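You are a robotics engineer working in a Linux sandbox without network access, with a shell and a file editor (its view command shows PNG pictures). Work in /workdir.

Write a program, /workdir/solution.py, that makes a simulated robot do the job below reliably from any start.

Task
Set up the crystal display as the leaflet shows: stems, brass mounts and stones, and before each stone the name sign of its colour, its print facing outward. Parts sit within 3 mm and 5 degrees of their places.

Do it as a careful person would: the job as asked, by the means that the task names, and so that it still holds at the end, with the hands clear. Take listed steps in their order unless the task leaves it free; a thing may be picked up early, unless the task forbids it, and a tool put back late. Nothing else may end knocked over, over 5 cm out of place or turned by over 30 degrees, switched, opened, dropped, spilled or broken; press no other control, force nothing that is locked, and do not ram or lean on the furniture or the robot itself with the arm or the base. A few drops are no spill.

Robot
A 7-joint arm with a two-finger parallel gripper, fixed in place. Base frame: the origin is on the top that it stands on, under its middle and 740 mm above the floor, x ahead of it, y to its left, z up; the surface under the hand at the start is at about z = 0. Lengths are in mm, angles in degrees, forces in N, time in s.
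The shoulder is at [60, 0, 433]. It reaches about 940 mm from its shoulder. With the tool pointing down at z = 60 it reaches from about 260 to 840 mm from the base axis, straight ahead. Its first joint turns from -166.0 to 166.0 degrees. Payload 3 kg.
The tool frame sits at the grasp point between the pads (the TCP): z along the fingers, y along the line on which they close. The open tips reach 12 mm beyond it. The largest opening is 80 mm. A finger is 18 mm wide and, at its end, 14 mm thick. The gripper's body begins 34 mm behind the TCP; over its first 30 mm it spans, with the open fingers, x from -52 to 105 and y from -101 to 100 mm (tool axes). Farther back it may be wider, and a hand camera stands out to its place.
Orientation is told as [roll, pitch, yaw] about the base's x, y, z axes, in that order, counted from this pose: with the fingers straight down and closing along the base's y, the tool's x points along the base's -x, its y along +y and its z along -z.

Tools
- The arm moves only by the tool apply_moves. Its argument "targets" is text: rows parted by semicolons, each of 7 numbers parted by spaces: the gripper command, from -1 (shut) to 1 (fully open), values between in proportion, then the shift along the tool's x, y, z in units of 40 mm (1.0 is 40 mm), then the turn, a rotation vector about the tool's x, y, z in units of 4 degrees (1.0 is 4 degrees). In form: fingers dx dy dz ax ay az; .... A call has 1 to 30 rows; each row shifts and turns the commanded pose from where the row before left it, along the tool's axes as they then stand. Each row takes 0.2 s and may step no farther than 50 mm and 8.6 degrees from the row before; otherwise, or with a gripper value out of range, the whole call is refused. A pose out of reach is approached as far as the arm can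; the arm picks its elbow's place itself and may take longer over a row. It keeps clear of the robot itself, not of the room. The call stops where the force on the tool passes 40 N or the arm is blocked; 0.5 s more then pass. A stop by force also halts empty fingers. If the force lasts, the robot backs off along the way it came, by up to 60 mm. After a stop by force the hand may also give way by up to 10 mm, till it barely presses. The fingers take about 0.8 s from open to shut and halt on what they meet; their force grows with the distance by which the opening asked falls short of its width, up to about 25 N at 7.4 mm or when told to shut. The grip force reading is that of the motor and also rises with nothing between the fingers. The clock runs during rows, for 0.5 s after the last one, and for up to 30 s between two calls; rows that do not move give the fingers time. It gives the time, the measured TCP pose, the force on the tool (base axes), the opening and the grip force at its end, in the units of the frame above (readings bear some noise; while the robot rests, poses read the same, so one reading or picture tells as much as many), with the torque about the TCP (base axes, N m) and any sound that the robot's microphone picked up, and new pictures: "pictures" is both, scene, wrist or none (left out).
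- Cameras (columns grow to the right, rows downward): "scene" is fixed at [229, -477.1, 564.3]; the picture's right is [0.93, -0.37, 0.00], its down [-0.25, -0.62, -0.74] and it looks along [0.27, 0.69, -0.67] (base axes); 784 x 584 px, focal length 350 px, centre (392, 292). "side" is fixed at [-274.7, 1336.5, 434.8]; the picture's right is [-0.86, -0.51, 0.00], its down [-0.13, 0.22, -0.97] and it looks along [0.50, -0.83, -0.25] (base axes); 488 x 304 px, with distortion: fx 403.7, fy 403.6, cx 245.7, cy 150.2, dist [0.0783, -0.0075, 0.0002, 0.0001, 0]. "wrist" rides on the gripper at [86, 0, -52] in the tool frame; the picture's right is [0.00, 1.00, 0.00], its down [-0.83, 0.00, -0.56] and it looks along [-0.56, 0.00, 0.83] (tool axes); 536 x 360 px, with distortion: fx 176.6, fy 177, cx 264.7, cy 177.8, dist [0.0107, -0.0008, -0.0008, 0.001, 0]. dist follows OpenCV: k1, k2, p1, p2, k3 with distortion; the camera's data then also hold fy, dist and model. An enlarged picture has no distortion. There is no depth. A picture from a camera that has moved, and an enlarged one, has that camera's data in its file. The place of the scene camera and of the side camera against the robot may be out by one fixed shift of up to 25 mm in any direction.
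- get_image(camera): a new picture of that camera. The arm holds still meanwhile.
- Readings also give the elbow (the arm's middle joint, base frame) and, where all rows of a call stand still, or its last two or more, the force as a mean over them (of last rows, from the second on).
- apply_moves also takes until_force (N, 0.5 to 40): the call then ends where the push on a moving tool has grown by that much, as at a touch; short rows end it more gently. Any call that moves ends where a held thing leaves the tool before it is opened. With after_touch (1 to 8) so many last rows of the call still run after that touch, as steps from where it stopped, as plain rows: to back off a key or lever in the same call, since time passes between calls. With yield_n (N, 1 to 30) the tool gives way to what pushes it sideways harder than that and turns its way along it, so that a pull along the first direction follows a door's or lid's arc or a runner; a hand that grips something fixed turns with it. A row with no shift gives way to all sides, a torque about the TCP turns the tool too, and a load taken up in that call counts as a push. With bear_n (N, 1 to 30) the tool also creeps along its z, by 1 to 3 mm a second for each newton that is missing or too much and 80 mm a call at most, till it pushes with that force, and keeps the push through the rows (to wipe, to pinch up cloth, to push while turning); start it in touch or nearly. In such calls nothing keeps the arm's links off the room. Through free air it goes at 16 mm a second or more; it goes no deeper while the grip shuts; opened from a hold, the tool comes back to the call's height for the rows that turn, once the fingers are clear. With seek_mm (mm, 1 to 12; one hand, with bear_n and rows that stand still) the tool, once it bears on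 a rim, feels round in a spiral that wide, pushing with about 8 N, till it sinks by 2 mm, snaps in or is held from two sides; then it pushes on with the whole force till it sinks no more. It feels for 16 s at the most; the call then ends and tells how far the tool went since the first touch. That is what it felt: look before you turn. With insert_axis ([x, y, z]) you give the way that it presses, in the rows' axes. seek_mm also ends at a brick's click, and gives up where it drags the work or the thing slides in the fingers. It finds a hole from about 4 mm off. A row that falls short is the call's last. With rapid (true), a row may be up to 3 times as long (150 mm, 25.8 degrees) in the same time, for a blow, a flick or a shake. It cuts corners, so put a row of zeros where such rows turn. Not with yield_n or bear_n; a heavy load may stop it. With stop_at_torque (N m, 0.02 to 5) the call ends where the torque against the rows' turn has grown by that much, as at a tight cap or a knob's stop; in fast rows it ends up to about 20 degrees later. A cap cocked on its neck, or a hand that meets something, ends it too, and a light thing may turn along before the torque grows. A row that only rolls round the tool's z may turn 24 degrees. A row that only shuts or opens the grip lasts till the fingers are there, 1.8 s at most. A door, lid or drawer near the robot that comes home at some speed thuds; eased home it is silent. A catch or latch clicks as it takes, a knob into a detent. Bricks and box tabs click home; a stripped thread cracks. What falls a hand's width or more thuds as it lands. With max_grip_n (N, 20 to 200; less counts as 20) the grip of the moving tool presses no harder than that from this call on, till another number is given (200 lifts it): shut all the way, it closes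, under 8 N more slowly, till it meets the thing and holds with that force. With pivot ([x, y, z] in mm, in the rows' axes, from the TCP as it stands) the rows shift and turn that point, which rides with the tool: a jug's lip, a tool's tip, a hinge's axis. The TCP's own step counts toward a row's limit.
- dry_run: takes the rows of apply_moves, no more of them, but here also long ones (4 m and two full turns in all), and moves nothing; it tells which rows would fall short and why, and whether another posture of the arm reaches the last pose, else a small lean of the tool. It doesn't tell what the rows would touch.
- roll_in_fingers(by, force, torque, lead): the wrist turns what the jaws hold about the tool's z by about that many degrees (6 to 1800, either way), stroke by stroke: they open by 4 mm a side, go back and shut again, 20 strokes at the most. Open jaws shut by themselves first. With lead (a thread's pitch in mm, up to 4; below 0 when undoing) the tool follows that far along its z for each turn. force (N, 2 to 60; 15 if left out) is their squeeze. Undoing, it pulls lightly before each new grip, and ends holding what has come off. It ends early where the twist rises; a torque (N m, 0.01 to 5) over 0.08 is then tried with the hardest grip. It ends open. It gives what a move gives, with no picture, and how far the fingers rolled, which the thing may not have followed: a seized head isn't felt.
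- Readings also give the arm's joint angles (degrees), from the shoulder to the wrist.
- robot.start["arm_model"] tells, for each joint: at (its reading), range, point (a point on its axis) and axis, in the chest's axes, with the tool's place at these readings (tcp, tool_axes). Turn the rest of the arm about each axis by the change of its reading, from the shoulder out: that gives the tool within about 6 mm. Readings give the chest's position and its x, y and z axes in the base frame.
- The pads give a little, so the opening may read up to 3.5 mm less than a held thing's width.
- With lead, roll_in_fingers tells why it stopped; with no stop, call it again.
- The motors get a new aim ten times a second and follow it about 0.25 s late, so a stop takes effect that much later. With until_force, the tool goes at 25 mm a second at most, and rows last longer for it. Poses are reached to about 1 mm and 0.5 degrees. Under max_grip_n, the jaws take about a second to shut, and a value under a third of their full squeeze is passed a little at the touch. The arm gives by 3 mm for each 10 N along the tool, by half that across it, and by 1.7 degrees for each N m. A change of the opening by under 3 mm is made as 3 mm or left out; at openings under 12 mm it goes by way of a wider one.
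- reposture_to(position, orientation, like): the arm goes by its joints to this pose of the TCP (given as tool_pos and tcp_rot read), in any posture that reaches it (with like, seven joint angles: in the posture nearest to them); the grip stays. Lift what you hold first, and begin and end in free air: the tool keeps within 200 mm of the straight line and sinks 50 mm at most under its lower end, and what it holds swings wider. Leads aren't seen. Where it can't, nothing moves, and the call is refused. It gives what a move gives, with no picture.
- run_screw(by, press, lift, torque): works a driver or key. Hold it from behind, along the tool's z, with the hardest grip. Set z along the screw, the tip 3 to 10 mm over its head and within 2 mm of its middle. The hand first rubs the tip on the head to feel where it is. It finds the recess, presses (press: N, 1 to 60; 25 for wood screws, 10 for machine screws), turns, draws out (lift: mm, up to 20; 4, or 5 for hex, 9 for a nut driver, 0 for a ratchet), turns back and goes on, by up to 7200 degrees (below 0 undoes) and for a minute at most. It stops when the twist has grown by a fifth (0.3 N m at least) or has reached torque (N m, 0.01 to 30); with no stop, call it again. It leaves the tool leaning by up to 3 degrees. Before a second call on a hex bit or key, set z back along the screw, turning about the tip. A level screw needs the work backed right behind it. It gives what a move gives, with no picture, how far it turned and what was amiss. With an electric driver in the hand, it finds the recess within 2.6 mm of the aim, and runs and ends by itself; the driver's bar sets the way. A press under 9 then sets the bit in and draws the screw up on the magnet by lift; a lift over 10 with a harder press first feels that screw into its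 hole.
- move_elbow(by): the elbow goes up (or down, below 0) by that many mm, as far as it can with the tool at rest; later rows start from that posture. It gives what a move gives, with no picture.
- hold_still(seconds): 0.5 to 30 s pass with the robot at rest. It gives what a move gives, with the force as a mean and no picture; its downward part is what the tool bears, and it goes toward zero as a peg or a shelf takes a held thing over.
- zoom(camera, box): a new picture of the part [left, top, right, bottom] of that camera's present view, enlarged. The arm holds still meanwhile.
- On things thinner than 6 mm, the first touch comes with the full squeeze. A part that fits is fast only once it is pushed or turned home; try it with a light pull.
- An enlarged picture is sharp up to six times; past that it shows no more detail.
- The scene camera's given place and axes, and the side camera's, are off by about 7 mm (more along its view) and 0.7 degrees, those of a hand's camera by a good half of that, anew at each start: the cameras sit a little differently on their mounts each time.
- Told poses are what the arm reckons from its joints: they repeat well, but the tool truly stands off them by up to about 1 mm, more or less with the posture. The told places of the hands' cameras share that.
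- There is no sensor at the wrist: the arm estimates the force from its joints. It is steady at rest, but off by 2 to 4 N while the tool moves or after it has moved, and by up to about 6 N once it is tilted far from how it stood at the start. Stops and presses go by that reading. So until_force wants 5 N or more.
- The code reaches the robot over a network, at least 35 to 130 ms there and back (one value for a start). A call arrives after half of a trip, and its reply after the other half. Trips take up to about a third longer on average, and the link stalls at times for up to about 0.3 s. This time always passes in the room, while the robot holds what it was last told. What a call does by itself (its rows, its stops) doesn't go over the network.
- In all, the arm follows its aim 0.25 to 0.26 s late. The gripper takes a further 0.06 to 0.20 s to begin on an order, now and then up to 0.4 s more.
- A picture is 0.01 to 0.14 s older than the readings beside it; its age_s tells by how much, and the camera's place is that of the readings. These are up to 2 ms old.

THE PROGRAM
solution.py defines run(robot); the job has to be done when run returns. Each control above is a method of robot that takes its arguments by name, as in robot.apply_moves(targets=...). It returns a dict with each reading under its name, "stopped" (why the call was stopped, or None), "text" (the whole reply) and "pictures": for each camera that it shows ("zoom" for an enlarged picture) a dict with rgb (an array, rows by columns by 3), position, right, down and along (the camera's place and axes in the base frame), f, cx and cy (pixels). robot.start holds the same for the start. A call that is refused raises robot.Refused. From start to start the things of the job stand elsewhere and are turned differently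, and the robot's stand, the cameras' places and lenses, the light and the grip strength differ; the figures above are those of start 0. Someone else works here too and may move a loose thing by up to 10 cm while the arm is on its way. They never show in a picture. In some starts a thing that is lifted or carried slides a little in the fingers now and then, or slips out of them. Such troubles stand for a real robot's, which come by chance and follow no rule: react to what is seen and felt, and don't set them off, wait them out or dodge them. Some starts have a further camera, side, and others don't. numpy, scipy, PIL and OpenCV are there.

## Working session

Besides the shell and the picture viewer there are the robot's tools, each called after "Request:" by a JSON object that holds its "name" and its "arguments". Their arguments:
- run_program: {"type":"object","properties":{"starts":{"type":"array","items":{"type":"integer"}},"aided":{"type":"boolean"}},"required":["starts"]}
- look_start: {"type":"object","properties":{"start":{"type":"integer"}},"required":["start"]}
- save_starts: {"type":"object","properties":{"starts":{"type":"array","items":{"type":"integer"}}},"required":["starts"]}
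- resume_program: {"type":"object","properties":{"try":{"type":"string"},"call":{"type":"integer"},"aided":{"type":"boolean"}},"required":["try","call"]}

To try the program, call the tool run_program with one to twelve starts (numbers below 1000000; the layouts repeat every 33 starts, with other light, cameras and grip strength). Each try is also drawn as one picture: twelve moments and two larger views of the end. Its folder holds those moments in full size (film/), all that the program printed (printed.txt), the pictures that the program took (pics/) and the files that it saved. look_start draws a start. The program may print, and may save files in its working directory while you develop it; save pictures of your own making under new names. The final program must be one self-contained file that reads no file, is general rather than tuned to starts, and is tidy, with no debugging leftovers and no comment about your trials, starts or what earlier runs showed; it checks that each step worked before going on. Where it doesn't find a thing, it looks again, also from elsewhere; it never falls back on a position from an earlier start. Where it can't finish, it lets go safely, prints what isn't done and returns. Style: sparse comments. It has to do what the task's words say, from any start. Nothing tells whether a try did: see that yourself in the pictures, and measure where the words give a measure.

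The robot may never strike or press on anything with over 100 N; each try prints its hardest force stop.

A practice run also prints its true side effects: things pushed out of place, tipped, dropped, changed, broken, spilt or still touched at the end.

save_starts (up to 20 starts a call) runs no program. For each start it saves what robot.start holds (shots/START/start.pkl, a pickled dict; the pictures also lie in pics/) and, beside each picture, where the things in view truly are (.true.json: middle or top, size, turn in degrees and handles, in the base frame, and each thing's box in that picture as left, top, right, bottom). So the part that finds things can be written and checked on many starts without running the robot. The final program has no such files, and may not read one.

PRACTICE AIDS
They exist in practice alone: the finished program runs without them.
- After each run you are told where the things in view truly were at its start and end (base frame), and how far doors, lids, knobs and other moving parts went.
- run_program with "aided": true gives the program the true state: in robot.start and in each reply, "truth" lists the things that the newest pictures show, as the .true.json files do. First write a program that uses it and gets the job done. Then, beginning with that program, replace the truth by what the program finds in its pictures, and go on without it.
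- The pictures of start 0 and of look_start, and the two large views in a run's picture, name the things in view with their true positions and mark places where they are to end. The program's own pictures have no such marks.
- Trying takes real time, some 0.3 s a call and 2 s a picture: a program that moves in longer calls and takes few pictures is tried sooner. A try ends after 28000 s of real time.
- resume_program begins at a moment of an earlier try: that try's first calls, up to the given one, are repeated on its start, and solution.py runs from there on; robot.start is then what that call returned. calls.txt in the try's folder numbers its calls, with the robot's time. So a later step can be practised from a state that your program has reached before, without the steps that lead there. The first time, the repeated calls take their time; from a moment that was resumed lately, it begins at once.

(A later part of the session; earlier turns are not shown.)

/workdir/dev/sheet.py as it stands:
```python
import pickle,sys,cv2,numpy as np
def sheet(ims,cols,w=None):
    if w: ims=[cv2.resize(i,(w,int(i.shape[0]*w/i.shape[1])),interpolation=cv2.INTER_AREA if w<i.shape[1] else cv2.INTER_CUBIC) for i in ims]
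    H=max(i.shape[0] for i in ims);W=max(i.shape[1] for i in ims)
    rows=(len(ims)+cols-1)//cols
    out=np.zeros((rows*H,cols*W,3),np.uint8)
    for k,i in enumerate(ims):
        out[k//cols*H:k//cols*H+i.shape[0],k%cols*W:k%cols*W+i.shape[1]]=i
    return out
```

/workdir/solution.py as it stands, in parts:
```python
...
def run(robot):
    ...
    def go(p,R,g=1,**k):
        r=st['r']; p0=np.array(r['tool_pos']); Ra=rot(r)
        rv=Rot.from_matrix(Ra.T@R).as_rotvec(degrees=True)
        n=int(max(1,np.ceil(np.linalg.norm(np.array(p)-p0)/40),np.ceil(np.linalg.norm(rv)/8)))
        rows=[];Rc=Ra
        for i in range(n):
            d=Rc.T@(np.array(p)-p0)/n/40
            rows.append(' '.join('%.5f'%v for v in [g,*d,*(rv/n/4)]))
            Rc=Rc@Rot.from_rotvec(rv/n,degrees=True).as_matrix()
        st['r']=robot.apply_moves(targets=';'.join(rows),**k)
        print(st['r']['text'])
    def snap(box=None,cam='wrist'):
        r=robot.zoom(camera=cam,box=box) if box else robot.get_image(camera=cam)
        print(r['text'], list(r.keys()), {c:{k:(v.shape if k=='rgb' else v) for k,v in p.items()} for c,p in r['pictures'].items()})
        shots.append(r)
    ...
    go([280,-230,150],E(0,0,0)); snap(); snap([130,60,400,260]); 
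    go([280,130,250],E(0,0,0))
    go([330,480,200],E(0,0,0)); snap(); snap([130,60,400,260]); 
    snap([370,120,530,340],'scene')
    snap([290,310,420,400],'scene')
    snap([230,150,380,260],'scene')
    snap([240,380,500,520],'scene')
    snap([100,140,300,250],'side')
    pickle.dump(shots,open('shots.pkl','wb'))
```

View /workdir/dev/a.png

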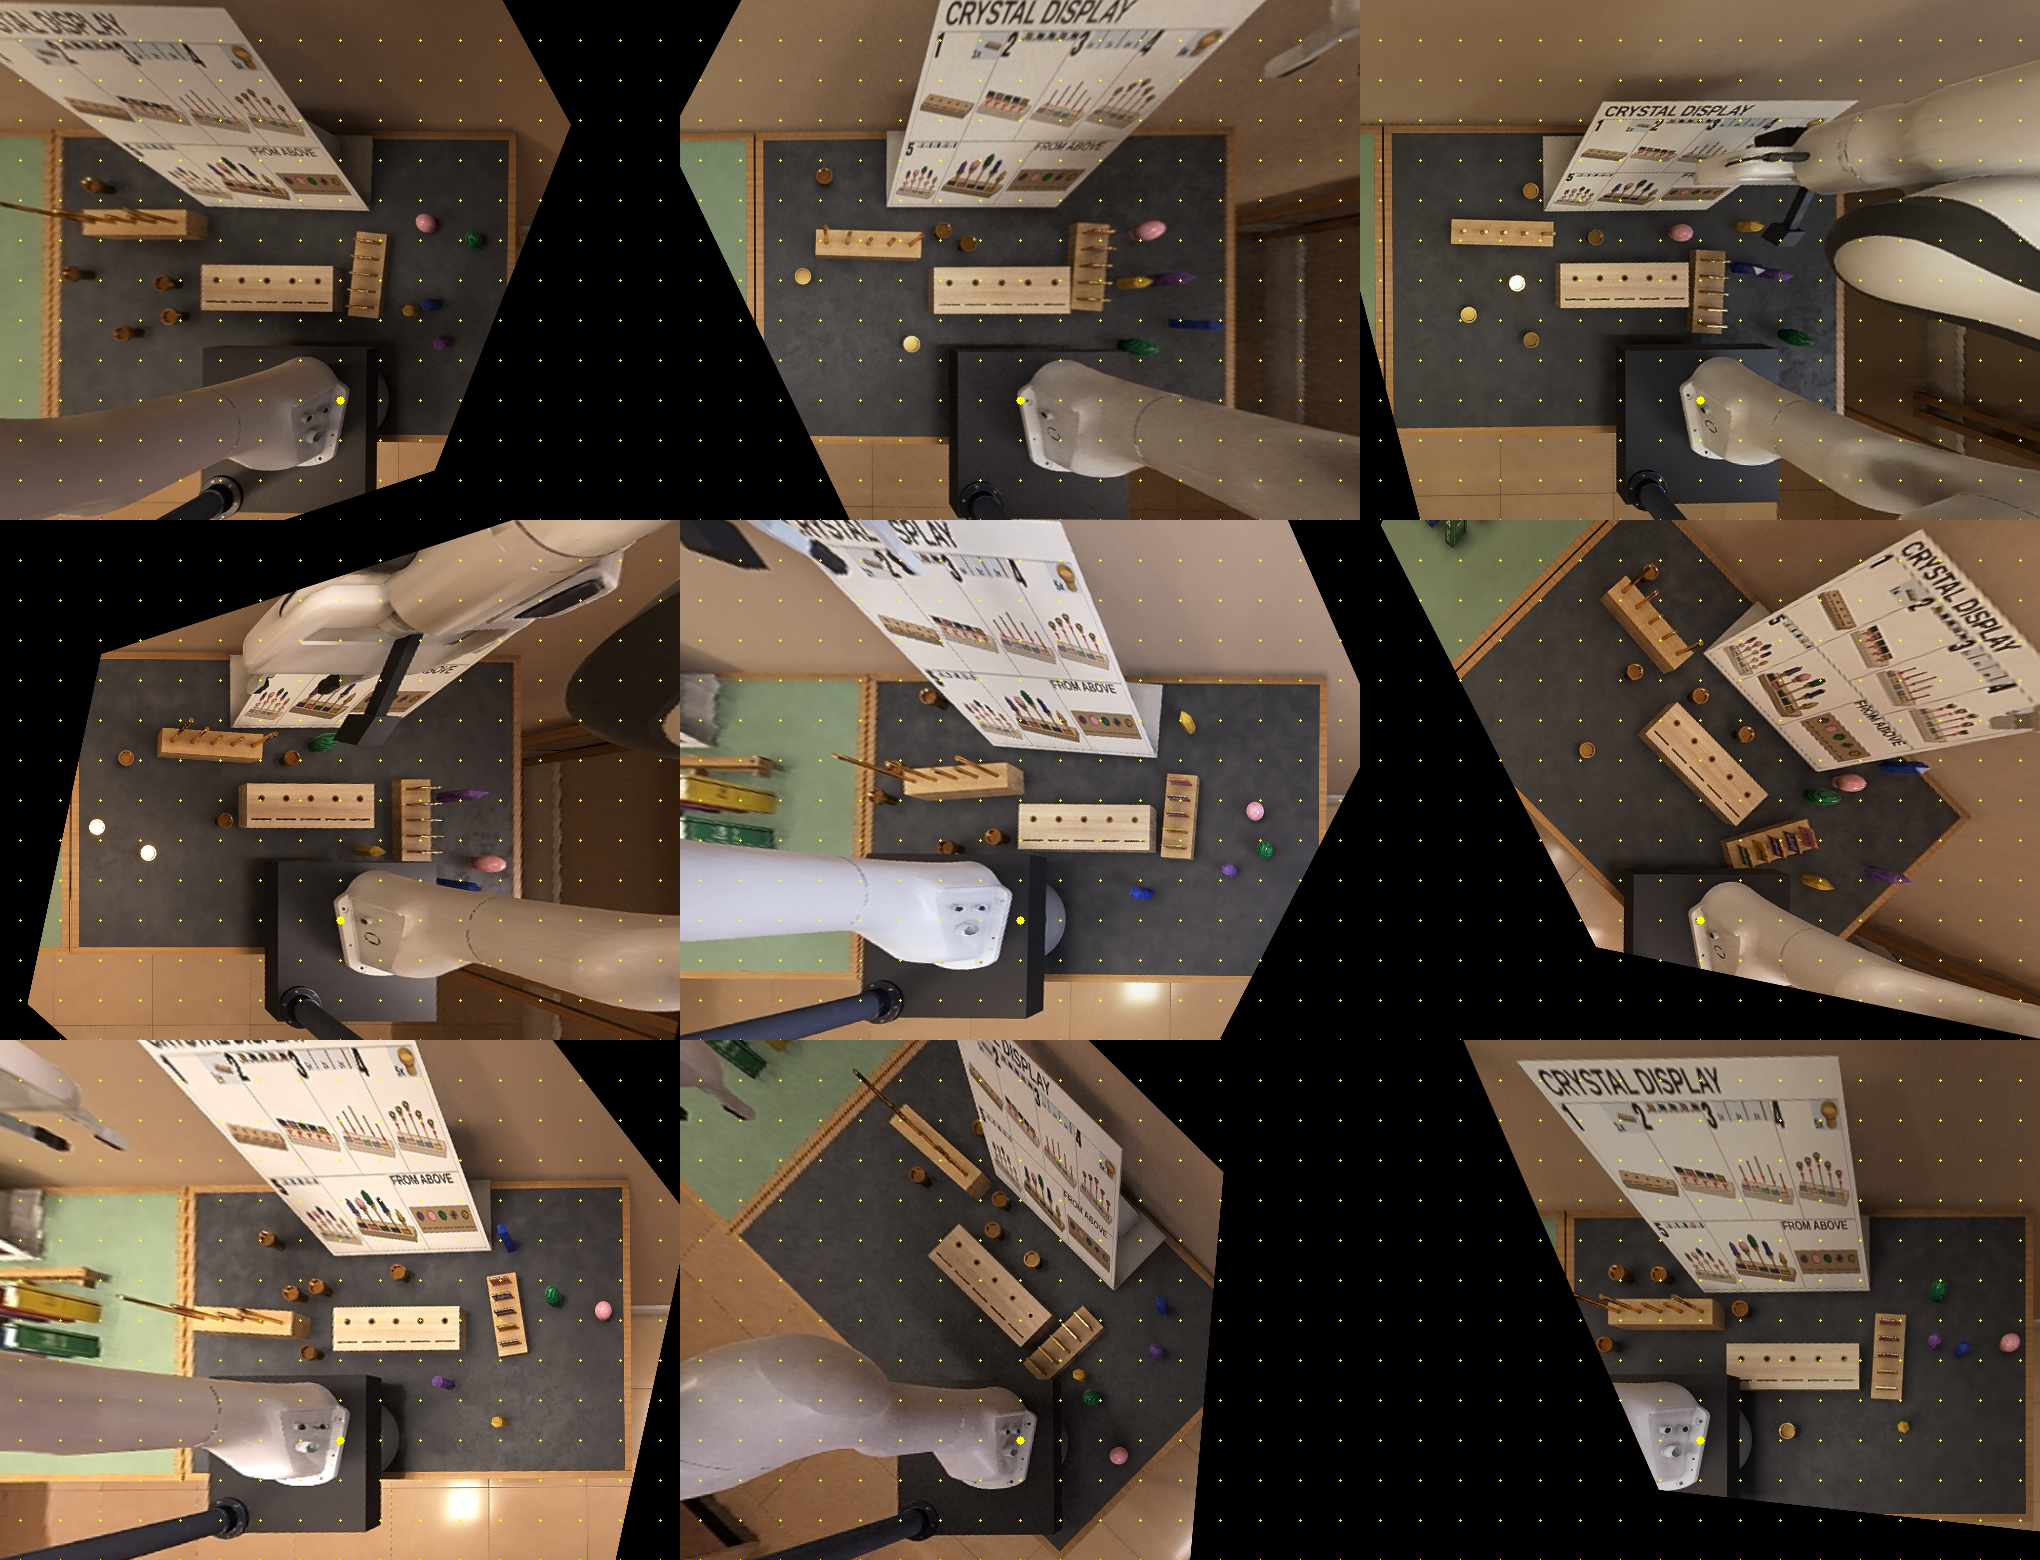

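```bash
cd /workdir; mkdir -p src; cat > src/10_kin.py <<'E'
import numpy as np
import cv2
from scipy import ndimage, optimize
from scipy.spatial.transform import Rotation

# ---------------------------------------------------------------- poses

X, Y, Z = np.eye(3)
DOWN = np.diag([-1.0, 1.0, -1.0])


def unit(v):
    v = np.asarray(v, float)
    return v / np.maximum(np.linalg.norm(v, axis=-1, keepdims=True), 1e-12)


def turn(axis, deg):
    return Rotation.from_rotvec(np.asarray(axis, float) * deg, degrees=True).as_matrix()


def pose(p=(0, 0, 0), R=None):
    T = np.eye(4)
    T[:3, 3] = p
    if R is not None:
        T[:3, :3] = R
    return T


def upright(x, y, z=0.0, yaw=0.0):
    return pose((x, y, z), turn(Z, yaw))


def inv(T):
    return pose(-T[:3, :3].T @ T[:3, 3], T[:3, :3].T)


def apply(T, pts):
    return np.asarray(pts, float) @ T[:3, :3].T + T[:3, 3]


def shifted(T, d):
    return pose(T[:3, 3] + d, T[:3, :3])


def twist(v):
    """Pose from a shift in mm and a rotation vector in degrees."""
    return pose(v[:3], turn(v[3:], 1.0))


def rotvec(R):
    return Rotation.from_matrix(R).as_rotvec(degrees=True)


def yaw_of(T):
    return np.degrees(np.arctan2(T[1, 0], T[0, 0]))


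def angle(a, b):
    return np.degrees(np.arccos(np.clip(unit(a) @ unit(b), -1, 1)))


def wrap(deg, period=360.0):
    return (deg + period / 2) % period - period / 2


# ---------------------------------------------------------------- arm kinematics

SHOULDER = np.array([60.0, 0.0, 433.0])
LINKS = [(0, 0, 0), (0, 0, -90), (0, 316, 90), (82.5, 0, 90), (-82.5, 384, -90), (0, 0, 90), (88, 207, 90)]
JOINT_MIN = np.array([-164.0, -99, -164, 6, -164, -33, -209])
JOINT_MAX = np.array([164.0, 99, 164, 174, 164, 179, 119])
JOINT_SIGN = np.array([1, 1, 1, -1, 1, -1, 1])
JOINT_ZERO = np.array([0, 0, 0, 0, 0, 180, 0])
FLIP = np.diag([-1.0, -1.0, 1.0])
QUARTER = {0: np.eye(3), 90: turn(X, 90).round(), -90: turn(X, -90).round()}


def about_z(rad):
    R = np.zeros(np.shape(rad) + (3, 3))
    R[..., 0, 0] = R[..., 1, 1] = np.cos(rad)
    R[..., 1, 0] = np.sin(rad)
    R[..., 0, 1] = -R[..., 1, 0]
    R[..., 2, 2] = 1
    return R


def link_frames(q):
    """Origins (n, 7, 3) and axes (n, 7, 3, 3) of the links; the last is the tool."""
    t = np.radians(np.atleast_2d(q) * JOINT_SIGN + JOINT_ZERO)
    p, R = np.tile(SHOULDER, (len(t), 1)), np.tile(np.eye(3), (len(t), 1, 1))
    origins, axes = [], []
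    for k, (a, d, alpha) in enumerate(LINKS):
        p = p + a * R[:, :, 0]
        R = R @ QUARTER[alpha] @ about_z(t[:, k])
        p = p + d * R[:, :, 2]
        origins.append(p)
        axes.append(R)
    axes[-1] = axes[-1] @ FLIP
    return np.stack(origins, 1), np.stack(axes, 1)


def tool_pose(q):
    p, R = link_frames(q)
    return pose(p[0, 6], R[0, 6])


def joint_room(q):
    return np.minimum(q - JOINT_MIN, JOINT_MAX - q)


def postures(T, step=3.0):
    """All joint sets that reach a tool pose, sampled over the last joint."""
    q7 = np.radians(np.tile(np.arange(JOINT_MIN[6], JOINT_MAX[6], step), 2))
    branch = np.repeat([1, -1], len(q7) // 2)
    R6 = T[:3, :3] @ FLIP @ about_z(-q7) @ QUARTER[-90]
    V = T[:3, 3] - 207 * T[:3, 2] - 88 * R6[:, :, 0] - SHOULDER
    upper, fore = np.hypot(82.5, 316), np.hypot(82.5, 384)
    bend = ((V ** 2).sum(1) - upper ** 2 - fore ** 2) / (2 * upper * fore)
    q4 = -np.arccos(np.clip(bend, -1, 1)) - np.arctan2(82.5, 316) - np.arctan2(82.5, 384)
    vx = 82.5 * np.cos(q4) + 316 * np.sin(q4) - 82.5
    vy = -82.5 * np.sin(q4) + 316 * np.cos(q4) + 384
    V6 = np.einsum('nij,ni->nj', R6, V)
    ratio = vy / np.maximum(np.hypot(V6[:, 0], V6[:, 1]), 1e-9)
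    q6 = np.arctan2(V6[:, 0], V6[:, 1]) + branch * np.arccos(np.clip(ratio, -1, 1))
    R5 = R6 @ about_z(-q6) @ QUARTER[-90]
    V5 = np.einsum('nij,ni->nj', R5, V)
    q5 = np.arctan2(-V5[:, 1] * np.sign(vx), V5[:, 0] * np.sign(vx))
    R3 = R5 @ about_z(-q5) @ QUARTER[90] @ about_z(-q4) @ QUARTER[-90]
    found = []
    for s in (1, -1):
        q1 = np.arctan2(s * R3[:, 1, 2], s * R3[:, 0, 2])
        q2 = s * np.arccos(np.clip(R3[:, 2, 2], -1, 1))
        q3 = np.arctan2(s * R3[:, 2, 1], -s * R3[:, 2, 0])
        q = (np.degrees(np.stack([q1, q2, q3, q4, q5, q6, q7], 1)) - JOINT_ZERO) * JOINT_SIGN
        q[:, :6] = wrap(q[:, :6])
        found.append(q[(abs(bend) < 1) & (abs(ratio) < 1) & (joint_room(q).min(1) > 0)])
    return np.concatenate(found)


def track(q, T, rounds=5):
    """Carries joint sets to a nearby tool pose by the least joint motion; also gives the miss in mm."""
    q = np.atleast_2d(q).astype(float)
    for k in range(rounds + 1):
        p, R = link_frames(q)
        spin = Rotation.from_matrix(T[:3, :3] @ R[:, 6].transpose(0, 2, 1)).as_rotvec()
        error = np.concatenate([T[:3, 3] - p[:, 6], 300 * spin], 1)
        if k == rounds or abs(error).max() < 0.02:
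            return q, np.linalg.norm(error, axis=1)
        axis = R[:, :, :, 2] * JOINT_SIGN[:, None]
        J = np.concatenate([np.cross(axis, p[:, 6:] - p), 300 * axis], 2)
        pull = np.linalg.solve(J.transpose(0, 2, 1) @ J + 9 * np.eye(6), error[..., None])
        q = np.clip(q + np.clip(np.degrees(J @ pull)[..., 0], -20, 20), JOINT_MIN, JOINT_MAX)
E
cat > dev/x1.py <<'E'

import pickle
def told(r): return pose(r['tool_pos'],Rotation.from_euler('xyz',r['tcp_rot'],degrees=True).as_matrix()@DOWN)
CAMP=np.array([86.,0,-52]);CAMZ=unit([-.5634,0,.8262])
def campose(c,target,heading):
    z=unit(np.array(target,float)-c); h=np.array([np.cos(np.radians(heading)),np.sin(np.radians(heading)),0])
    dn=unit(h-z*(h@z)); rt=np.cross(dn,z)
    Rc=np.stack([rt,dn,z],1); Rt=np.stack([Y,np.cross(CAMZ,Y),CAMZ],1)
    R=Rc@Rt.T
    return pose(np.array(c)-R@CAMP,R)
class D:
    def __init__(s,robot): s.robot=robot; s.r=robot.start; s.shots=[]
    def rep(s,T,q=None):
        q0=np.array(s.r['joint angles'])
        if q is None:
            Q=postures(T)
            if not len(Q): print('no ik'); return False
            q=Q[np.argmin(np.abs(Q-q0).max(1)+.3*np.abs(Q-q0).sum(1)+20*np.maximum(0,8-joint_room(Q)).sum(1))]
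        e=Rotation.from_matrix(T[:3,:3]@DOWN.T).as_euler('xyz',degrees=True)
        t0=s.r['clock']
        try: s.r=s.robot.reposture_to(position=[float(v) for v in T[:3,3]],orientation=[float(v) for v in e],like=[float(v) for v in q])
        except s.robot.Refused as ex: print('refused',ex,q.round()); return False
        print('rep dt %.1f dq %.0f'%(s.r['clock']-t0,abs(q-q0).max()),q.round(),np.round(np.array(s.r['joint angles'])-q,1),(told(s.r)[:3,3]-T[:3,3]).round(1),s.r['stopped'],[l for l in s.r['text'].split('\n') if l.split(':')[0] not in('clock','tool_pos','tcp_rot','ft_force','ft_torque','gripper_width','grasp_force','joint angles','elbow','chest position','chest axes') and 'allow' not in l])
        return True
    def go(s,T,g=1,step=40,hold=0,**k):
        A=told(s.r); rv=rotvec(A[:3,:3].T@T[:3,:3]); dp=T[:3,3]-A[:3,3]
        n=int(max(1,np.ceil(np.linalg.norm(dp)/step),np.ceil(np.linalg.norm(rv)/8)))
        rows=[];Rc=A[:3,:3]
        for i in range(n):
            rows.append(' '.join('%.5f'%v for v in [g,*(Rc.T@dp/n/40),*(rv/n/4)])); Rc=Rc@turn(rv,1/n)
        rows+=['%.4f 0 0 0 0 0 0'%g]*hold
        t0=s.r['clock']
        s.r=s.robot.apply_moves(targets=';'.join(rows),**k)
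        print('go dt %.1f'%(s.r['clock']-t0),s.r['tool_pos'],(told(s.r)[:3,3]-T[:3,3]).round(1),s.r['tcp_rot'],s.r['ft_force'],s.r['gripper_width'],s.r['grasp_force'],np.round(s.r['joint angles']),s.r['stopped'],[l for l in s.r['text'].split('\n') if l.split(':')[0] not in('clock','tool_pos','tcp_rot','ft_force','ft_torque','gripper_width','grasp_force','joint angles','elbow','chest position','chest axes') and 'allow' not in l])
    def snap(s,box=None,cam='wrist'):
        r=s.robot.zoom(camera=cam,box=[float(b) for b in box]) if box is not None else s.robot.get_image(camera=cam)
        p=list(r['pictures'].values())[0]; p['tool']=told(s.r); p['q']=s.r['joint angles']; p['cam']=cam; p['truth']=r.get('truth'); p['width']=s.r['gripper_width']
        s.shots.append(p); return p
    def save(s): pickle.dump(s.shots,open('shots.pkl','wb'))
E
cat > dev/e2.py <<'E'
def run(robot):
    d=D(robot)
    for c,t,h in [([330,100,420],[200,0,30],0),([330,-200,400],[230,-200,30],0),([200,-380,330],[200,-230,30],90),([330,-250,260],[200,-180,30],180),([260,-250,200],[200,-230,30],0),([330,0,330],[120,0,100],180),([200,330,380],[100,130,100],-120),([330,100,300],[330,100,0],0)]:
        if d.rep(campose(c,t,h)):
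            d.snap(); d.snap([134,90,402,270]); d.snap(None,'scene'); d.snap(None,'side')
    d.save()
    print('\n'*3+'.'*3000)
E
cat src/10_kin.py dev/x1.py dev/e2.py > solution.py
python3 - <<'E'
exec(open('/workdir/solution.py').read())
import time
q=np.array([38.0, -24.7, -18.4, 159.5, -10.6, 44.5, 28.6]);T=tool_pose(q);print(T.round(2))
t=time.time();Q=postures(T);print(time.time()-t,len(Q),max(abs(tool_pose(x)-T).max() for x in Q),abs(Q-q).max(1).min())
print(track(q,shifted(T,[0,0,-50])))
for c,t,h in [([330,100,420],[200,0,30],0),([330,-200,400],[230,-200,30],0),([200,-380,330],[200,-230,30],90),([330,-250,260],[200,-180,30],180),([260,-250,200],[200,-230,30],0),([330,0,330],[120,0,100],180),([200,330,380],[100,130,100],-120),([330,100,300],[330,100,0],0)]:
    T=campose(c,t,h);print(T[:3,3].round(),T[:3,2].round(2),len(postures(T)))
E
```

```text
[[ -1.    -0.     0.   399.09]
 [ -0.     1.     0.   129.82]
 [ -0.     0.    -1.   329.38]
 [  0.     0.     0.     1.  ]]
0.0005435943603515625 64 5.400124791776761e-13 1.3218595146529637
(array([[ 38.9930122 , -16.77181412, -20.06799746, 161.96864743,
         -9.84372783,  34.16473625,  27.70039967]]), array([1.99980492e-05]))
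[342.  75. 323.] [-0.79 -0.15 -0.59] 96
[ 346. -200.  301.] [-0.76  0.   -0.65] 83
[ 200. -302.  267.] [-0.   -0.13 -0.99] 77
[ 250. -232.  202.] [ 0.1   0.29 -0.95] 40
[ 269. -238.  101.] [-0.8   0.07 -0.59] 56
[238.   0. 291.] [-0.14 -0.   -0.99] 0
[157. 251. 335.] [ 0.   -0.09 -1.  ] 56
[372. 100. 209.] [-0.56  0.   -0.83] 74
```

Request:
{"name": "run_program", "arguments": {"starts": [18], "aided": true}}

```text
start 18: the program ran to its end; ended at 15 s after 31 calls; force stops 1, the hardest at 50 N; side effects: none; picture: runs/004_start18/film.png
truly, at the start (base frame, mm): short brass stem middle [310.0, 35.0, 42.0], turned -90.0 degrees; brass mount middle [24.0, -214.0, 13.0], turned -2.0 degrees; purple amethyst stone middle [241.0, -572.0, 33.0], turned -87.0 degrees; purple name sign middle [207.0, -460.0, 28.0], turned -93.0 degrees; medium brass stem middle [310.0, 135.0, 57.0], turned -90.0 degrees; brass mount middle [323.0, -98.0, 13.0], turned -114.0 degrees; pink rose quartz stone middle [240.0, -758.0, 22.0], turned -26.0 degrees; pink name sign middle [287.0, -465.0, 28.0], turned -93.0 degrees; long brass stem middle [310.0, 185.0, 72.0], turned -90.0 degrees; brass mount middle [235.0, 235.0, 13.0], turned 88.0 degrees; green malachite stone middle [364.0, -582.0, 29.0], turned -170.0 degrees; green name sign middle [127.0, -456.0, 28.0], turned -93.0 degrees; medium brass stem middle [310.0, -15.0, 57.0], turned -90.0 degrees; brass mount middle [411.0, 205.0, 13.0], turned 113.0 degrees; blue lapis stone middle [220.0, -639.0, 35.0], turned -106.0 degrees; blue name sign middle [247.0, -463.0, 28.0], turned -93.0 degrees
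truly, at the end (base frame, mm): short brass stem middle [310.0, 35.0, 42.0], turned -90.0 degrees; brass mount middle [24.0, -214.0, 13.0], turned -2.0 degrees; purple amethyst stone middle [241.0, -572.0, 33.0], turned -87.0 degrees; purple name sign middle [207.0, -460.0, 28.0], turned -93.0 degrees; medium brass stem middle [310.0, 135.0, 57.0], turned -90.0 degrees; brass mount middle [323.0, -98.0, 13.0], turned -114.0 degrees; pink rose quartz stone middle [240.0, -758.0, 22.0], turned -26.0 degrees; pink name sign middle [287.0, -465.0, 28.0], turned -93.0 degrees; long brass stem middle [310.0, 185.0, 72.0], turned -90.0 degrees; brass mount middle [235.0, 235.0, 13.0], turned 88.0 degrees; green malachite stone middle [364.0, -582.0, 29.0], turned -170.0 degrees; green name sign middle [127.0, -456.0, 28.0], turned -93.0 degrees; medium brass stem middle [310.0, -15.0, 57.0], turned -90.0 degrees; brass mount middle [411.0, 205.0, 13.0], turned 113.0 degrees; blue lapis stone middle [220.0, -639.0, 35.0], turned -106.0 degrees; blue name sign middle [247.0, -463.0, 28.0], turned -93.0 degrees
.............................................................................................................................................................................................................................................................................................................................................................................................................................................................................................................................................................................................................................................................................................................................................................................................................................................................................................................................................................................................................................................................................................................................................................................................................................................................................................................................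......................................................................................................................................................................................................................................................................................................................................................................................................................................................................................................................................................................................................................................................................................................................................................................................................................................................................................................................................................................................................................................................................................................................................................................................................................................................................
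```

```bash
cd /workdir; sed -i "s/print('\\\\n'\*3+'.'\*3000)/print('\\\\n'*3000)/" dev/e2.py; head -9 runs/004_start18/printed.txt | cut -c1-400; python3 - <<'E'
import sys; sys.path.insert(0,'dev')
from sheet import *
S=pickle.load(open('runs/004_start18/shots.pkl','rb'))
cv2.imwrite('dev/a.png',sheet([s['rgb'][...,::-1] for s in S[0::4]]+[s['rgb'][...,::-1] for s in S[2::4]],4,500))
E
```

```text
rep dt 1.9 dq 47 [ 57.   1. -44. 137.   3.  95.  19.] [-33.9  -0.4  33.8  -0.1  -0.3  -0.1   0.7] [ 0.7 -0.2 -0.2] None []
rep dt 1.9 dq 37 [ -6.   6. -19. 134. -17.  87. -17.] [21.6 -3.2  2.1  2.1 12.4  5.6 22.4] [ 21.7 177.   11.8] the force on the tool passed its limit at 50 N (the readings are from after the stop); the commanded pose is now the measured one ['the wrist leant on something, up to 31 N', 'stops so far: 1, the hardest at 50 N', 'stopped: the force on the tool passed its limit at 50 N (the readings are
refused it found no way there; nothing moved [   3.  -81.  -81.  165.  -86.   82. -101.]
rep dt 1.4 dq 75 [ 46.  45. -92. 161.  71.  67.  73.] [-30.9 -41.8  75.5 -24.9 -75.2  25.7 -67.4] [118.2 209.4 109.6] the arm was blocked; the commanded pose is now the measured one ['the wrist leant on something, up to 28 N', 'stops so far: 2, the hardest at 50 N', 'stopped: the arm was blocked; the commanded pose is now the measured one']
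rep dt 1.3 dq 32 [-12.  36. -21. 136. -14.  60. -26.] [ 27.8 -32.5   4.6   0.2   9.1  31.8  31.1] [100.  214.4 209.2] the arm was blocked; the commanded pose is now the measured one ['the wrist leant on something, up to 40 N', 'hardest press of base, trunk or arm so far: 37 N', 'stops so far: 3, the hardest at 50 N', 'stopped: the arm was blocked; the commanded pose is now the measured one']
no ik
rep dt 4.4 dq 127 [ 131.  -80.  -62.  165.  -58.   92. -122.] [-2.4  4.1  1.5  0.4  2.2 -3.9 -2.2] [-0.1  0.5 -0. ] None ['the wrist leant on something, up to 6 N', 'hardest press of base, trunk or arm so far: 37 N', 'stops so far: 3, the hardest at 50 N']
rep dt 4.1 dq 108 [ 92.  32. -75. 144.  38.  72. -17.] [-1.7 -2.9  1.5  0.2 -2.3 -1.5  1.7] [0.3 0.1 0.1] None ['hardest press of base, trunk or arm so far: 37 N', 'stops so far: 3, the hardest at 50 N']
```

View /workdir/dev/a.png

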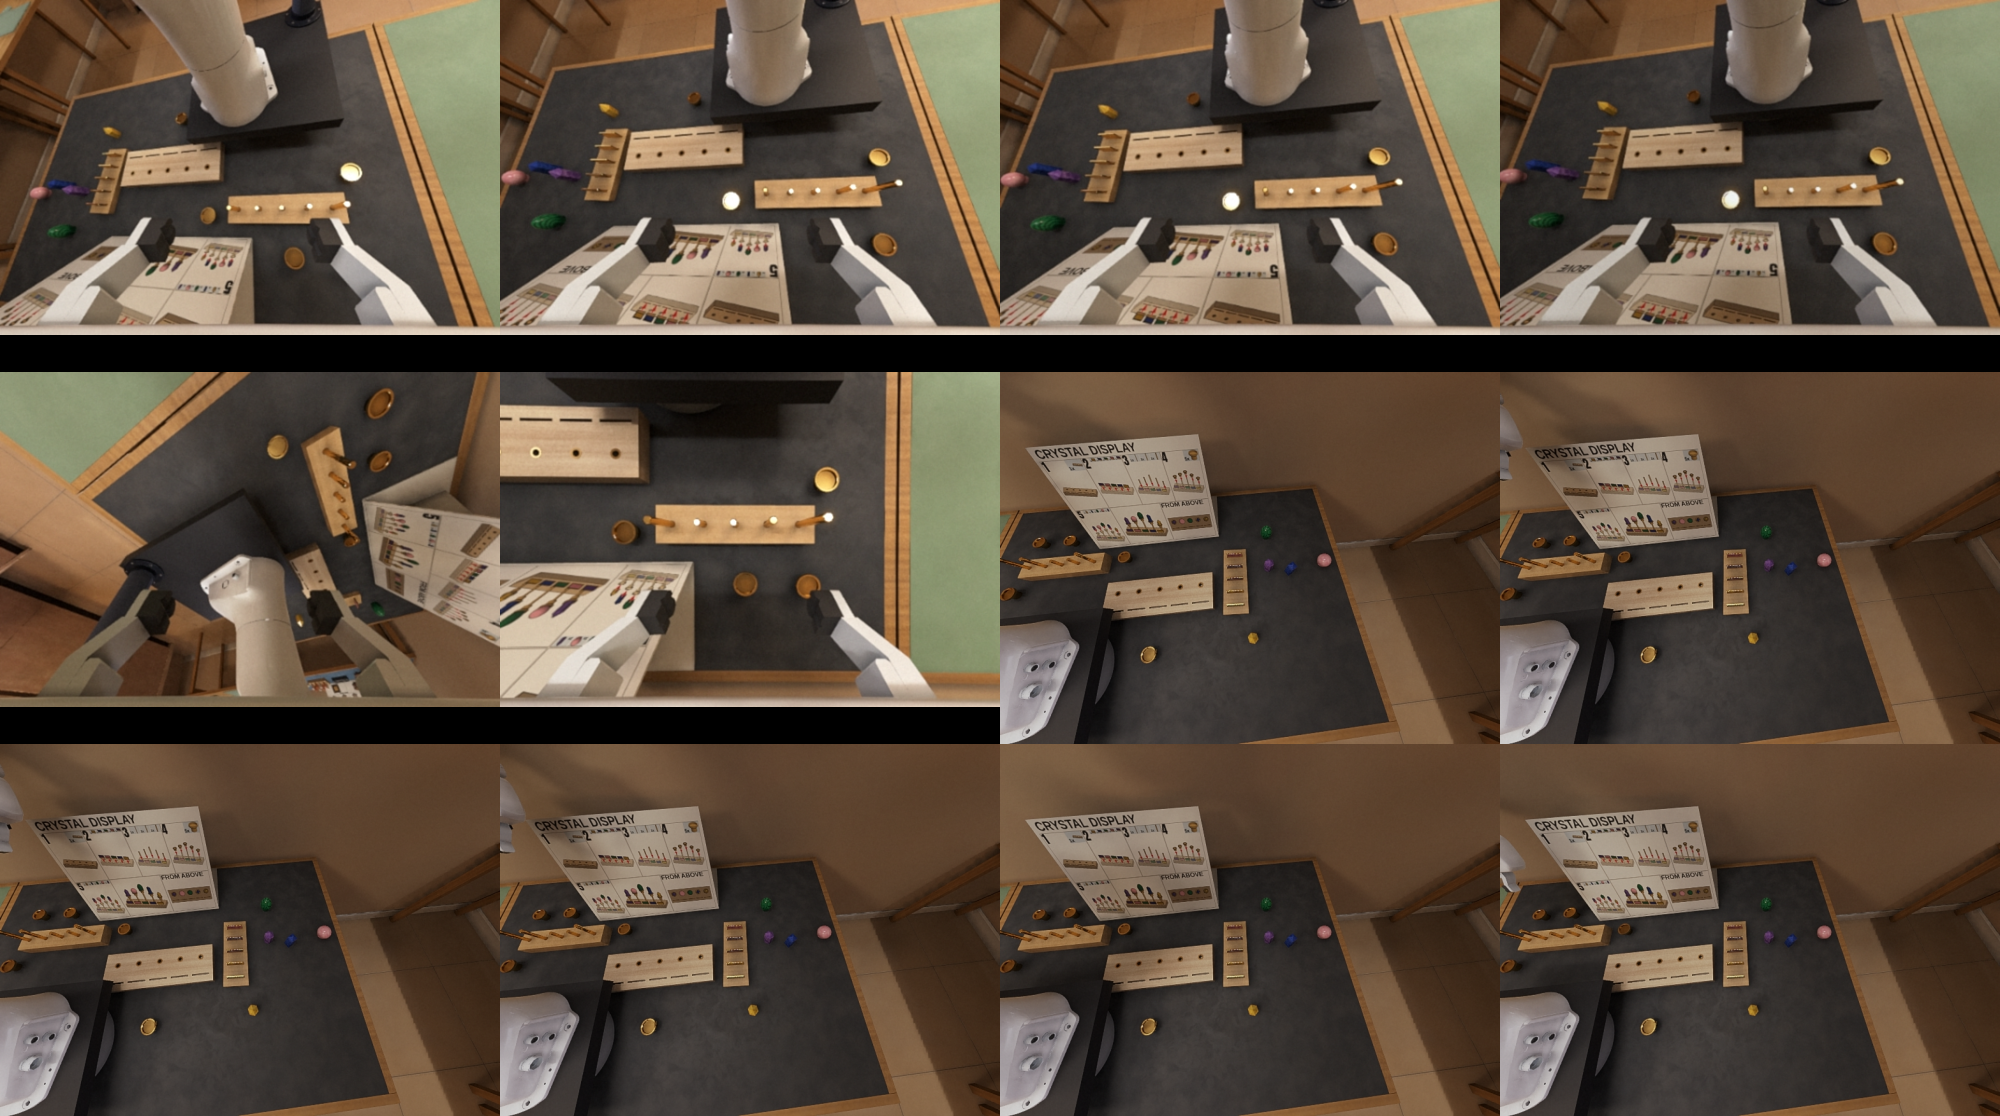

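```bash
cd /workdir; cat > dev/tri.py <<'E'
import sys; sys.path.insert(0,'/workdir/dev')
from sheet import *
exec(open('/workdir/src/10_kin.py').read())
np.set_printoptions(suppress=True,precision=2,linewidth=160)
def ray(p,uv):
    K=np.array([[p['f'],0,p['cx']],[0,p.get('fy',p['f']),p['cy']],[0,0,1]])
    n=cv2.undistortPoints(np.array(uv,float).reshape(-1,1,2)+.5,K,np.array(p.get('dist',np.zeros(5)),float)).reshape(-1,2)
    return unit(n[:,:1]*p['right']+n[:,1:]*p['down']+p['along'])
def onz(p,uv,z):
    r=ray(p,uv);return p['position']+r*((z-p['position'][2])/r[:,2:])
def tri(obs):
    A=np.zeros((3,3));b=np.zeros(3)
    for p,uv in obs:
        r=ray(p,uv)[0];M=np.eye(3)-np.outer(r,r);A+=M;b+=M@p['position']
    return np.linalg.solve(A,b)
def grid(p,k=2):
    im=cv2.resize(p['rgb'][...,::-1],None,fx=k,fy=k,interpolation=cv2.INTER_CUBIC)
    return (255*(im/255.)**.6).astype('u1')
E
python3 - <<'E'
exec(open('/workdir/dev/tri.py').read())
S=pickle.load(open('runs/004_start18/shots.pkl','rb'))
for s in S[0::4]:
    p,R=link_frames(np.array(s['q']));print(p[0,4],p[0,6]-207*R[0,6,:,2],p[0,6],R[0,6,:,2])
cv2.imwrite('dev/a.png',sheet([grid(S[i]) for i in (0,4,16,20)],2))
E
```

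```text
[454.75  93.56 517.6 ] [505.8  105.76 446.97] [342.48  74.93 323.59] [-0.79 -0.15 -0.6 ]
[473.88  -4.44 509.84] [529.04  -6.53 441.31] [368.04 -22.91 312.23] [-0.78 -0.08 -0.62]
[474.    -5.13 509.15] [529.16  -7.32 440.61] [368.11 -22.77 311.49] [-0.78 -0.07 -0.62]
[473.59  -5.13 508.6 ] [529.34  -7.27 440.55] [369.48 -23.84 310.09] [-0.77 -0.08 -0.63]
[194.79 190.77 547.92] [156.55 269.72 541.  ] [157.11 251.92 334.77] [ 0.   -0.09 -1.  ]
[418.94 122.54 427.38] [488.98  99.57 379.32] [371.91  99.81 208.61] [-0.57  0.   -0.82]
```

View /workdir/dev/a.png

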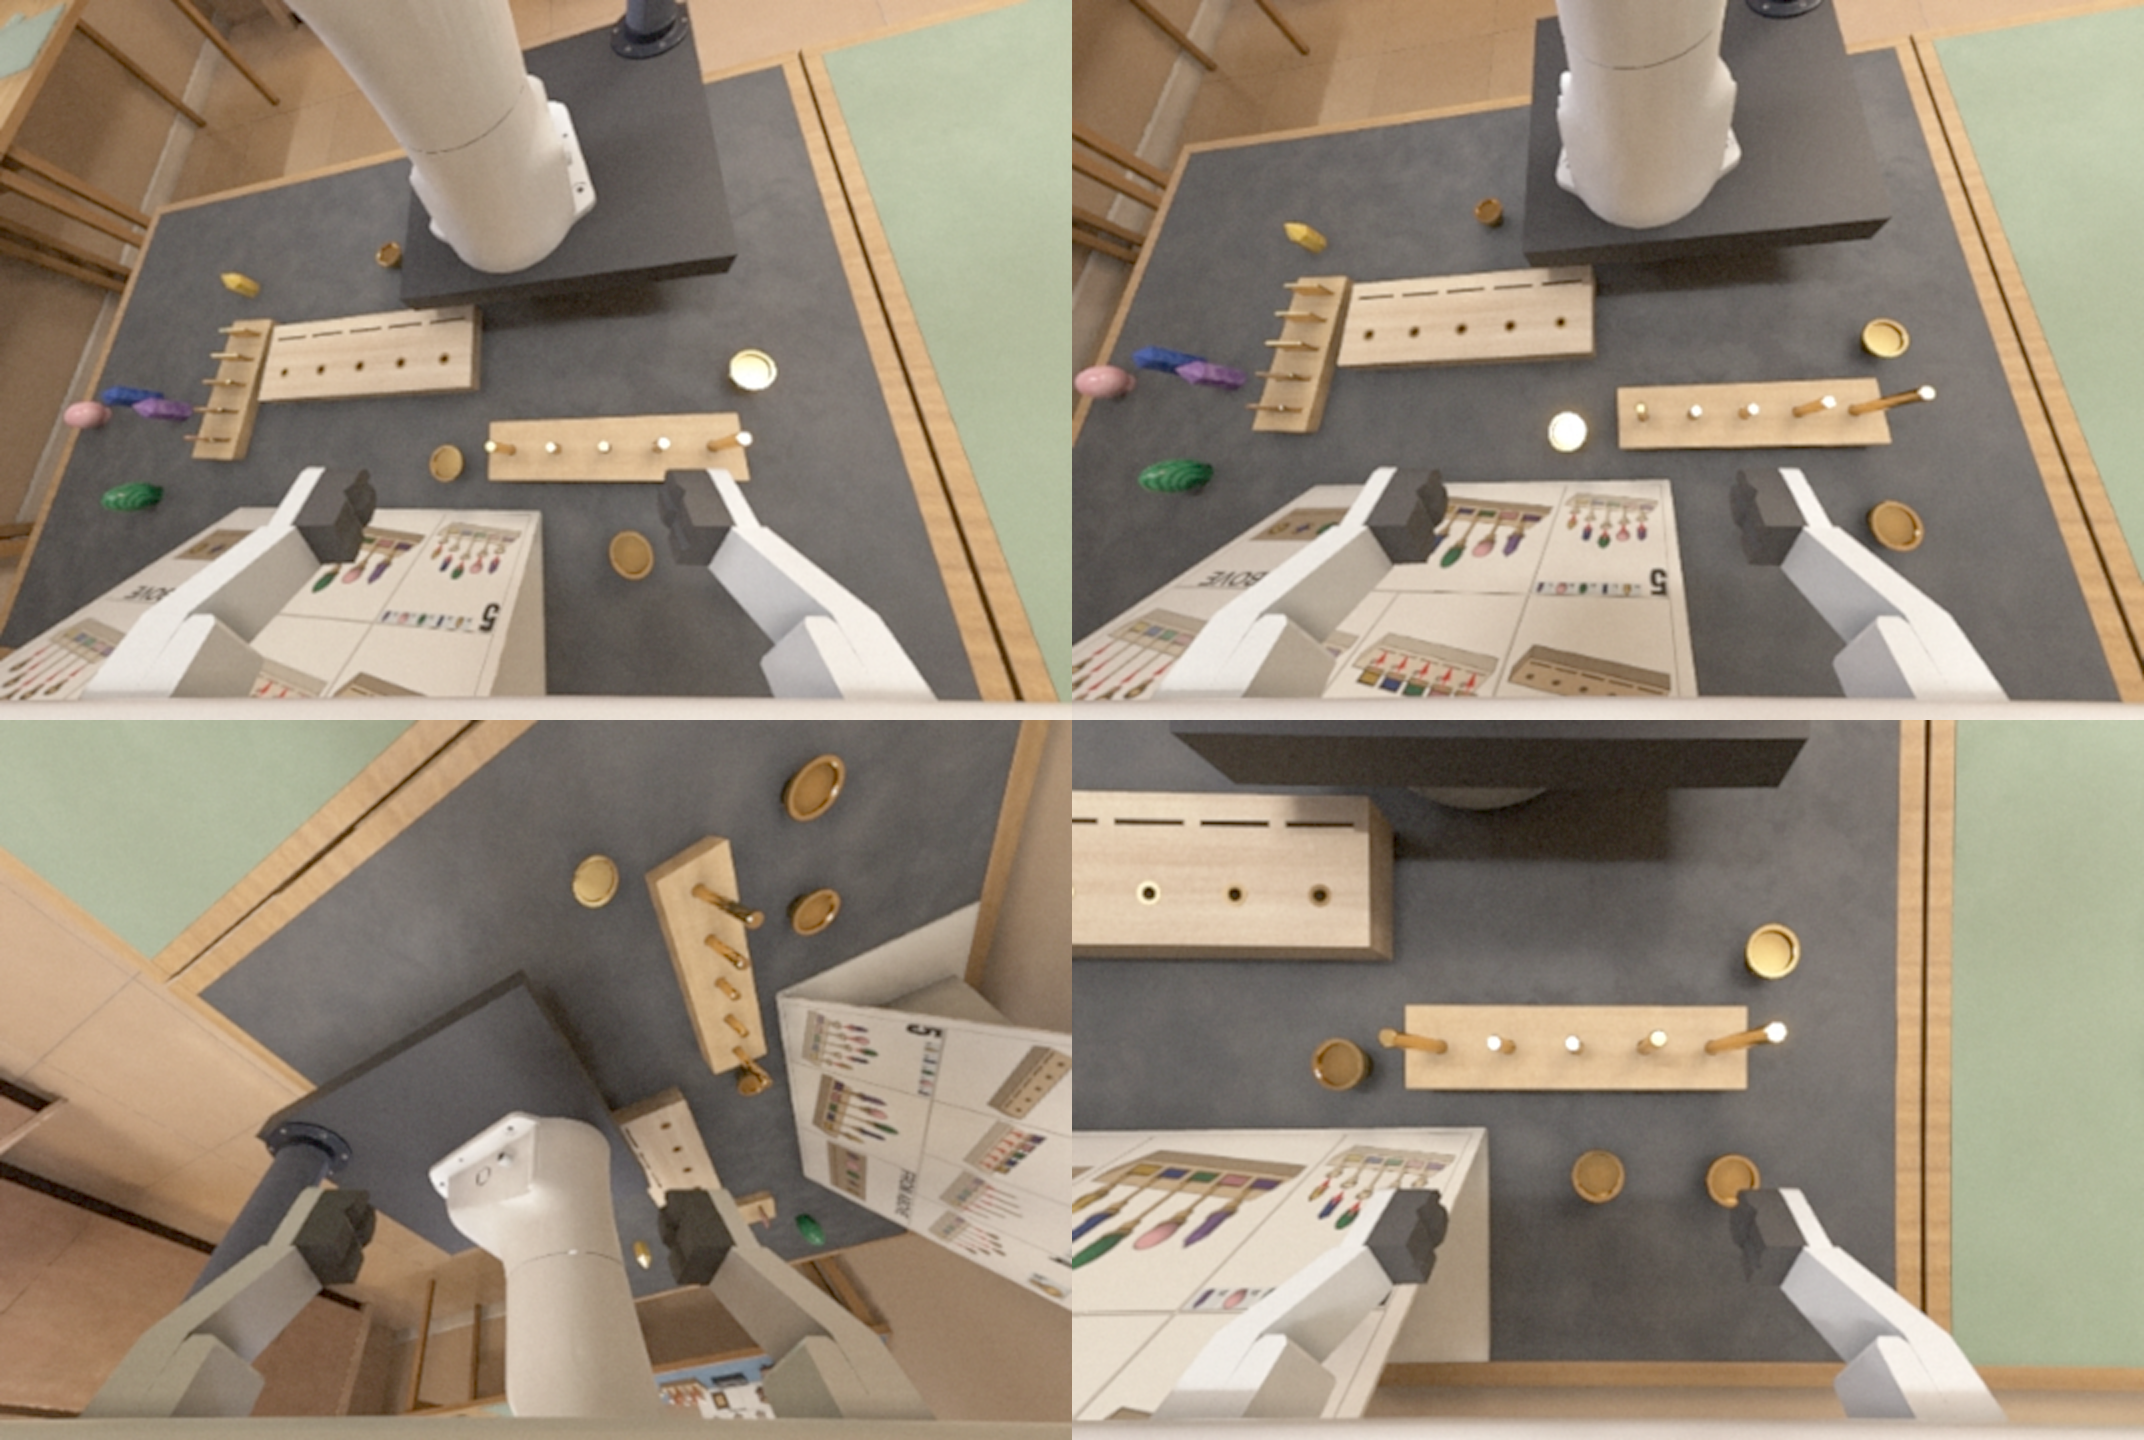

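```bash
cd /workdir; python3 - <<'E'
exec(open('/workdir/dev/tri.py').read())
S=pickle.load(open('runs/004_start18/shots.pkl','rb'))
P=[S[i] for i in (0,4,16,20)]
def o(x,y):
    k=(x>=1072)+2*(y>=720); return P[k],[(x%1072)/2-.25,(y%720)/2-.25]
def t(n,*a): print(n,tri([o(*x) for x in a]))
def z(n,a,h): p,uv=o(*a); print(n,onz(p,uv,h)[0])
t('plate top +y',(736,255),(1890,217),(1808,739))
t('plate bot +y',(728,271),(1872,237),(1780,785))
t('plate top -y',(400,299),(1523,256),(1172,731))
t('plate bot -y',(413,310),(1528,267),(1232,782))
z('plate rear',(258,1135),100);z('post',(308,1150),100);z('post',(648,35),100)
t('base top back-left',(473,388),(1592,355),(1369,947))
t('base top front-left',(1592,266),(1368,797))
z('base back right',(1338,365),32);z('base front right',(1352,284),32)
t('hole0',(444,358),(1560,322),(1319,894));t('hole1',(401,362),(1510,326),(1235,894));t('hole2',(359,366),(1461,329),(1149,893))
z('slot0',(1287,824),32);z('slot0',(1354,825),32);z('slot1',(1201,822),32);z('slot1',(1268,823),32)
t('rack',(489,422),(1618,387),(1406,1005));t('rack',(748,480),(1890,442),(1746,1088))
t('leaf bl',(541,511),(1670,480),(1485,1128),(778,995))
z('leaf br',(1315,486),0);z('leaf back',(1490,1360),0);z('leaf back',(977,903),0)
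z('mat far',(1700,1362),0);z('table far',(1700,1385),0);z('mat left',(1897,1000),0);z('tab left',(1924,1000),0);z('green',(1955,1000),0)
z('mat corner',(1898,52),0);z('mat corner',(1190,155),0);z('mat corner',(200,995),0);z('mat corner',(160,215),0)
S0=pickle.load(open('runs/003_start0/shots.pkl','rb'))
a=S0[2]['pictures']['wrist'];b=S0[0]['pictures']['wrist']
print('leaflet',tri([(a,(1236-1072,70)),(b,(181,147))]),tri([(a,(1466-1072,77)),(b,(367,152))]))
c=S0[14]['pictures']['zoom'];zz=S0[3]['pictures']['zoom']
for u,v in [((1696-1608,19),(345,569)),((2106-1608,31),(183,293)),((1687-1608,316),(594,232)),((2103-1608,323),(323,28))]: print(tri([(zz,u),(c,v)]))
E
```

```text
plate top +y [147.82 211.94 107.73]
plate bot +y [147.3  212.93  77.7 ]
plate top -y [ 146.93 -130.67  106.5 ]
plate bot -y [ 140.41 -138.81   68.49]
plate rear [-197.81  218.35  100.  ]
post [-174.29  172.36  100.  ]
post [-170.96  169.54  100.  ]
base top back-left [237.26 -69.38  37.76]
base top front-left [128.63 -69.2   41.75]
base back right [ 233.52 -395.73   32.  ]
base front right [ 120.11 -400.11   32.  ]
hole0 [ 196.23 -108.39   36.87]
hole1 [ 196.69 -169.91   36.46]
hole2 [ 196.8  -232.61   36.55]
slot0 [ 140.75 -136.15   32.  ]
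slot0 [140.86 -86.15  32.  ]
slot1 [ 140.2  -199.78   32.  ]
slot1 [ 140.2  -150.26   32.  ]
rack [278.52 -42.09  42.99]
rack [339.14 207.5   40.17]
leaf bl [374.52   6.93   3.99]
leaf br [ 378.04 -424.65    0.  ]
leaf back [568.8    7.28   0.  ]
leaf back [570.19   9.48   0.  ]
mat far [570.44 184.51   0.  ]
table far [589.53 184.4    0.  ]
mat left [265.14 351.24   0.  ]
tab left [265.22 373.76   0.  ]
green [265.32 399.51   0.  ]
mat corner [-186.47  355.54    0.  ]
mat corner [-194.01 -822.8     0.  ]
mat corner [-189.12  352.72    0.  ]
mat corner [-196.99 -826.95    0.  ]
leaflet [ 525.69 -106.81  -84.74] [513.32 394.64 -28.24]
[482.06 -57.61   6.4 ]
[496.63 374.22   4.12]
[634.72 -63.93 271.67]
[651.41 369.28 270.68]
```

```bash
cd /workdir
cat > dev/e3.py <<'E'
def lean(p,az,t,yaw=0):
    a=turn(Z,az)
    return pose(p,a@turn(Y,t)@turn(Z,yaw)@DOWN)
def run(robot):
    d=D(robot)
    d.rep(lean([300,200,400],30,0))
    d.snap(); d.snap([140,220,230,290]); d.snap([310,220,400,290])
    d.rep(lean([135,200,160],68,35))
    d.go(told(d.r),g=-1,hold=3)
    d.snap(); d.snap([220,220,310,290])
    print(robot.dry_run(targets='-1 0 0 1 0 0 0;-1 0 0 1 0 0 0;-1 0 0 1 0 0 0')['text'])
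    d.go(lean([135,200,85],68,35),g=-1,step=10,until_force=7)
    d.snap(None,'scene');d.snap(None,'side')
    d.go(lean([135,200,200],68,35),g=-1)
    d.rep(lean([300,100,400],20,0))
    d.rep(lean([260,-300,400],-50,0))
    d.rep(lean([260,-330,150],0,0))
    d.snap();d.snap([180,30,360,150])
    d.go(lean([260,-330,25],0,0),g=-1,step=20)
    d.go(lean([225,-330,25],0,0),g=-1,step=5,until_force=18)
    d.go(lean([260,-330,25],0,0),g=-1,step=20)
    d.go(lean([260,-330,150],0,0),g=-1)
    d.snap();d.snap([180,30,360,150])
    d.go(lean([207,-530,150],0,0,-90),g=-1)
    d.go(lean([207,-520,16],0,0,-90),g=-1,step=20)
    d.go(lean([207,-495,16],0,0,-90),g=-1,step=5,until_force=12)
    d.go(lean([207,-520,16],0,0,-90),g=-1,step=20)
    d.go(lean([207,-520,150],0,0,-90),g=-1)
    d.snap(None,'scene')
    d.save()
    print('\n'*3000)
E
cat src/10_kin.py dev/x1.py dev/e3.py > solution.py
```

```text
(no output)
```

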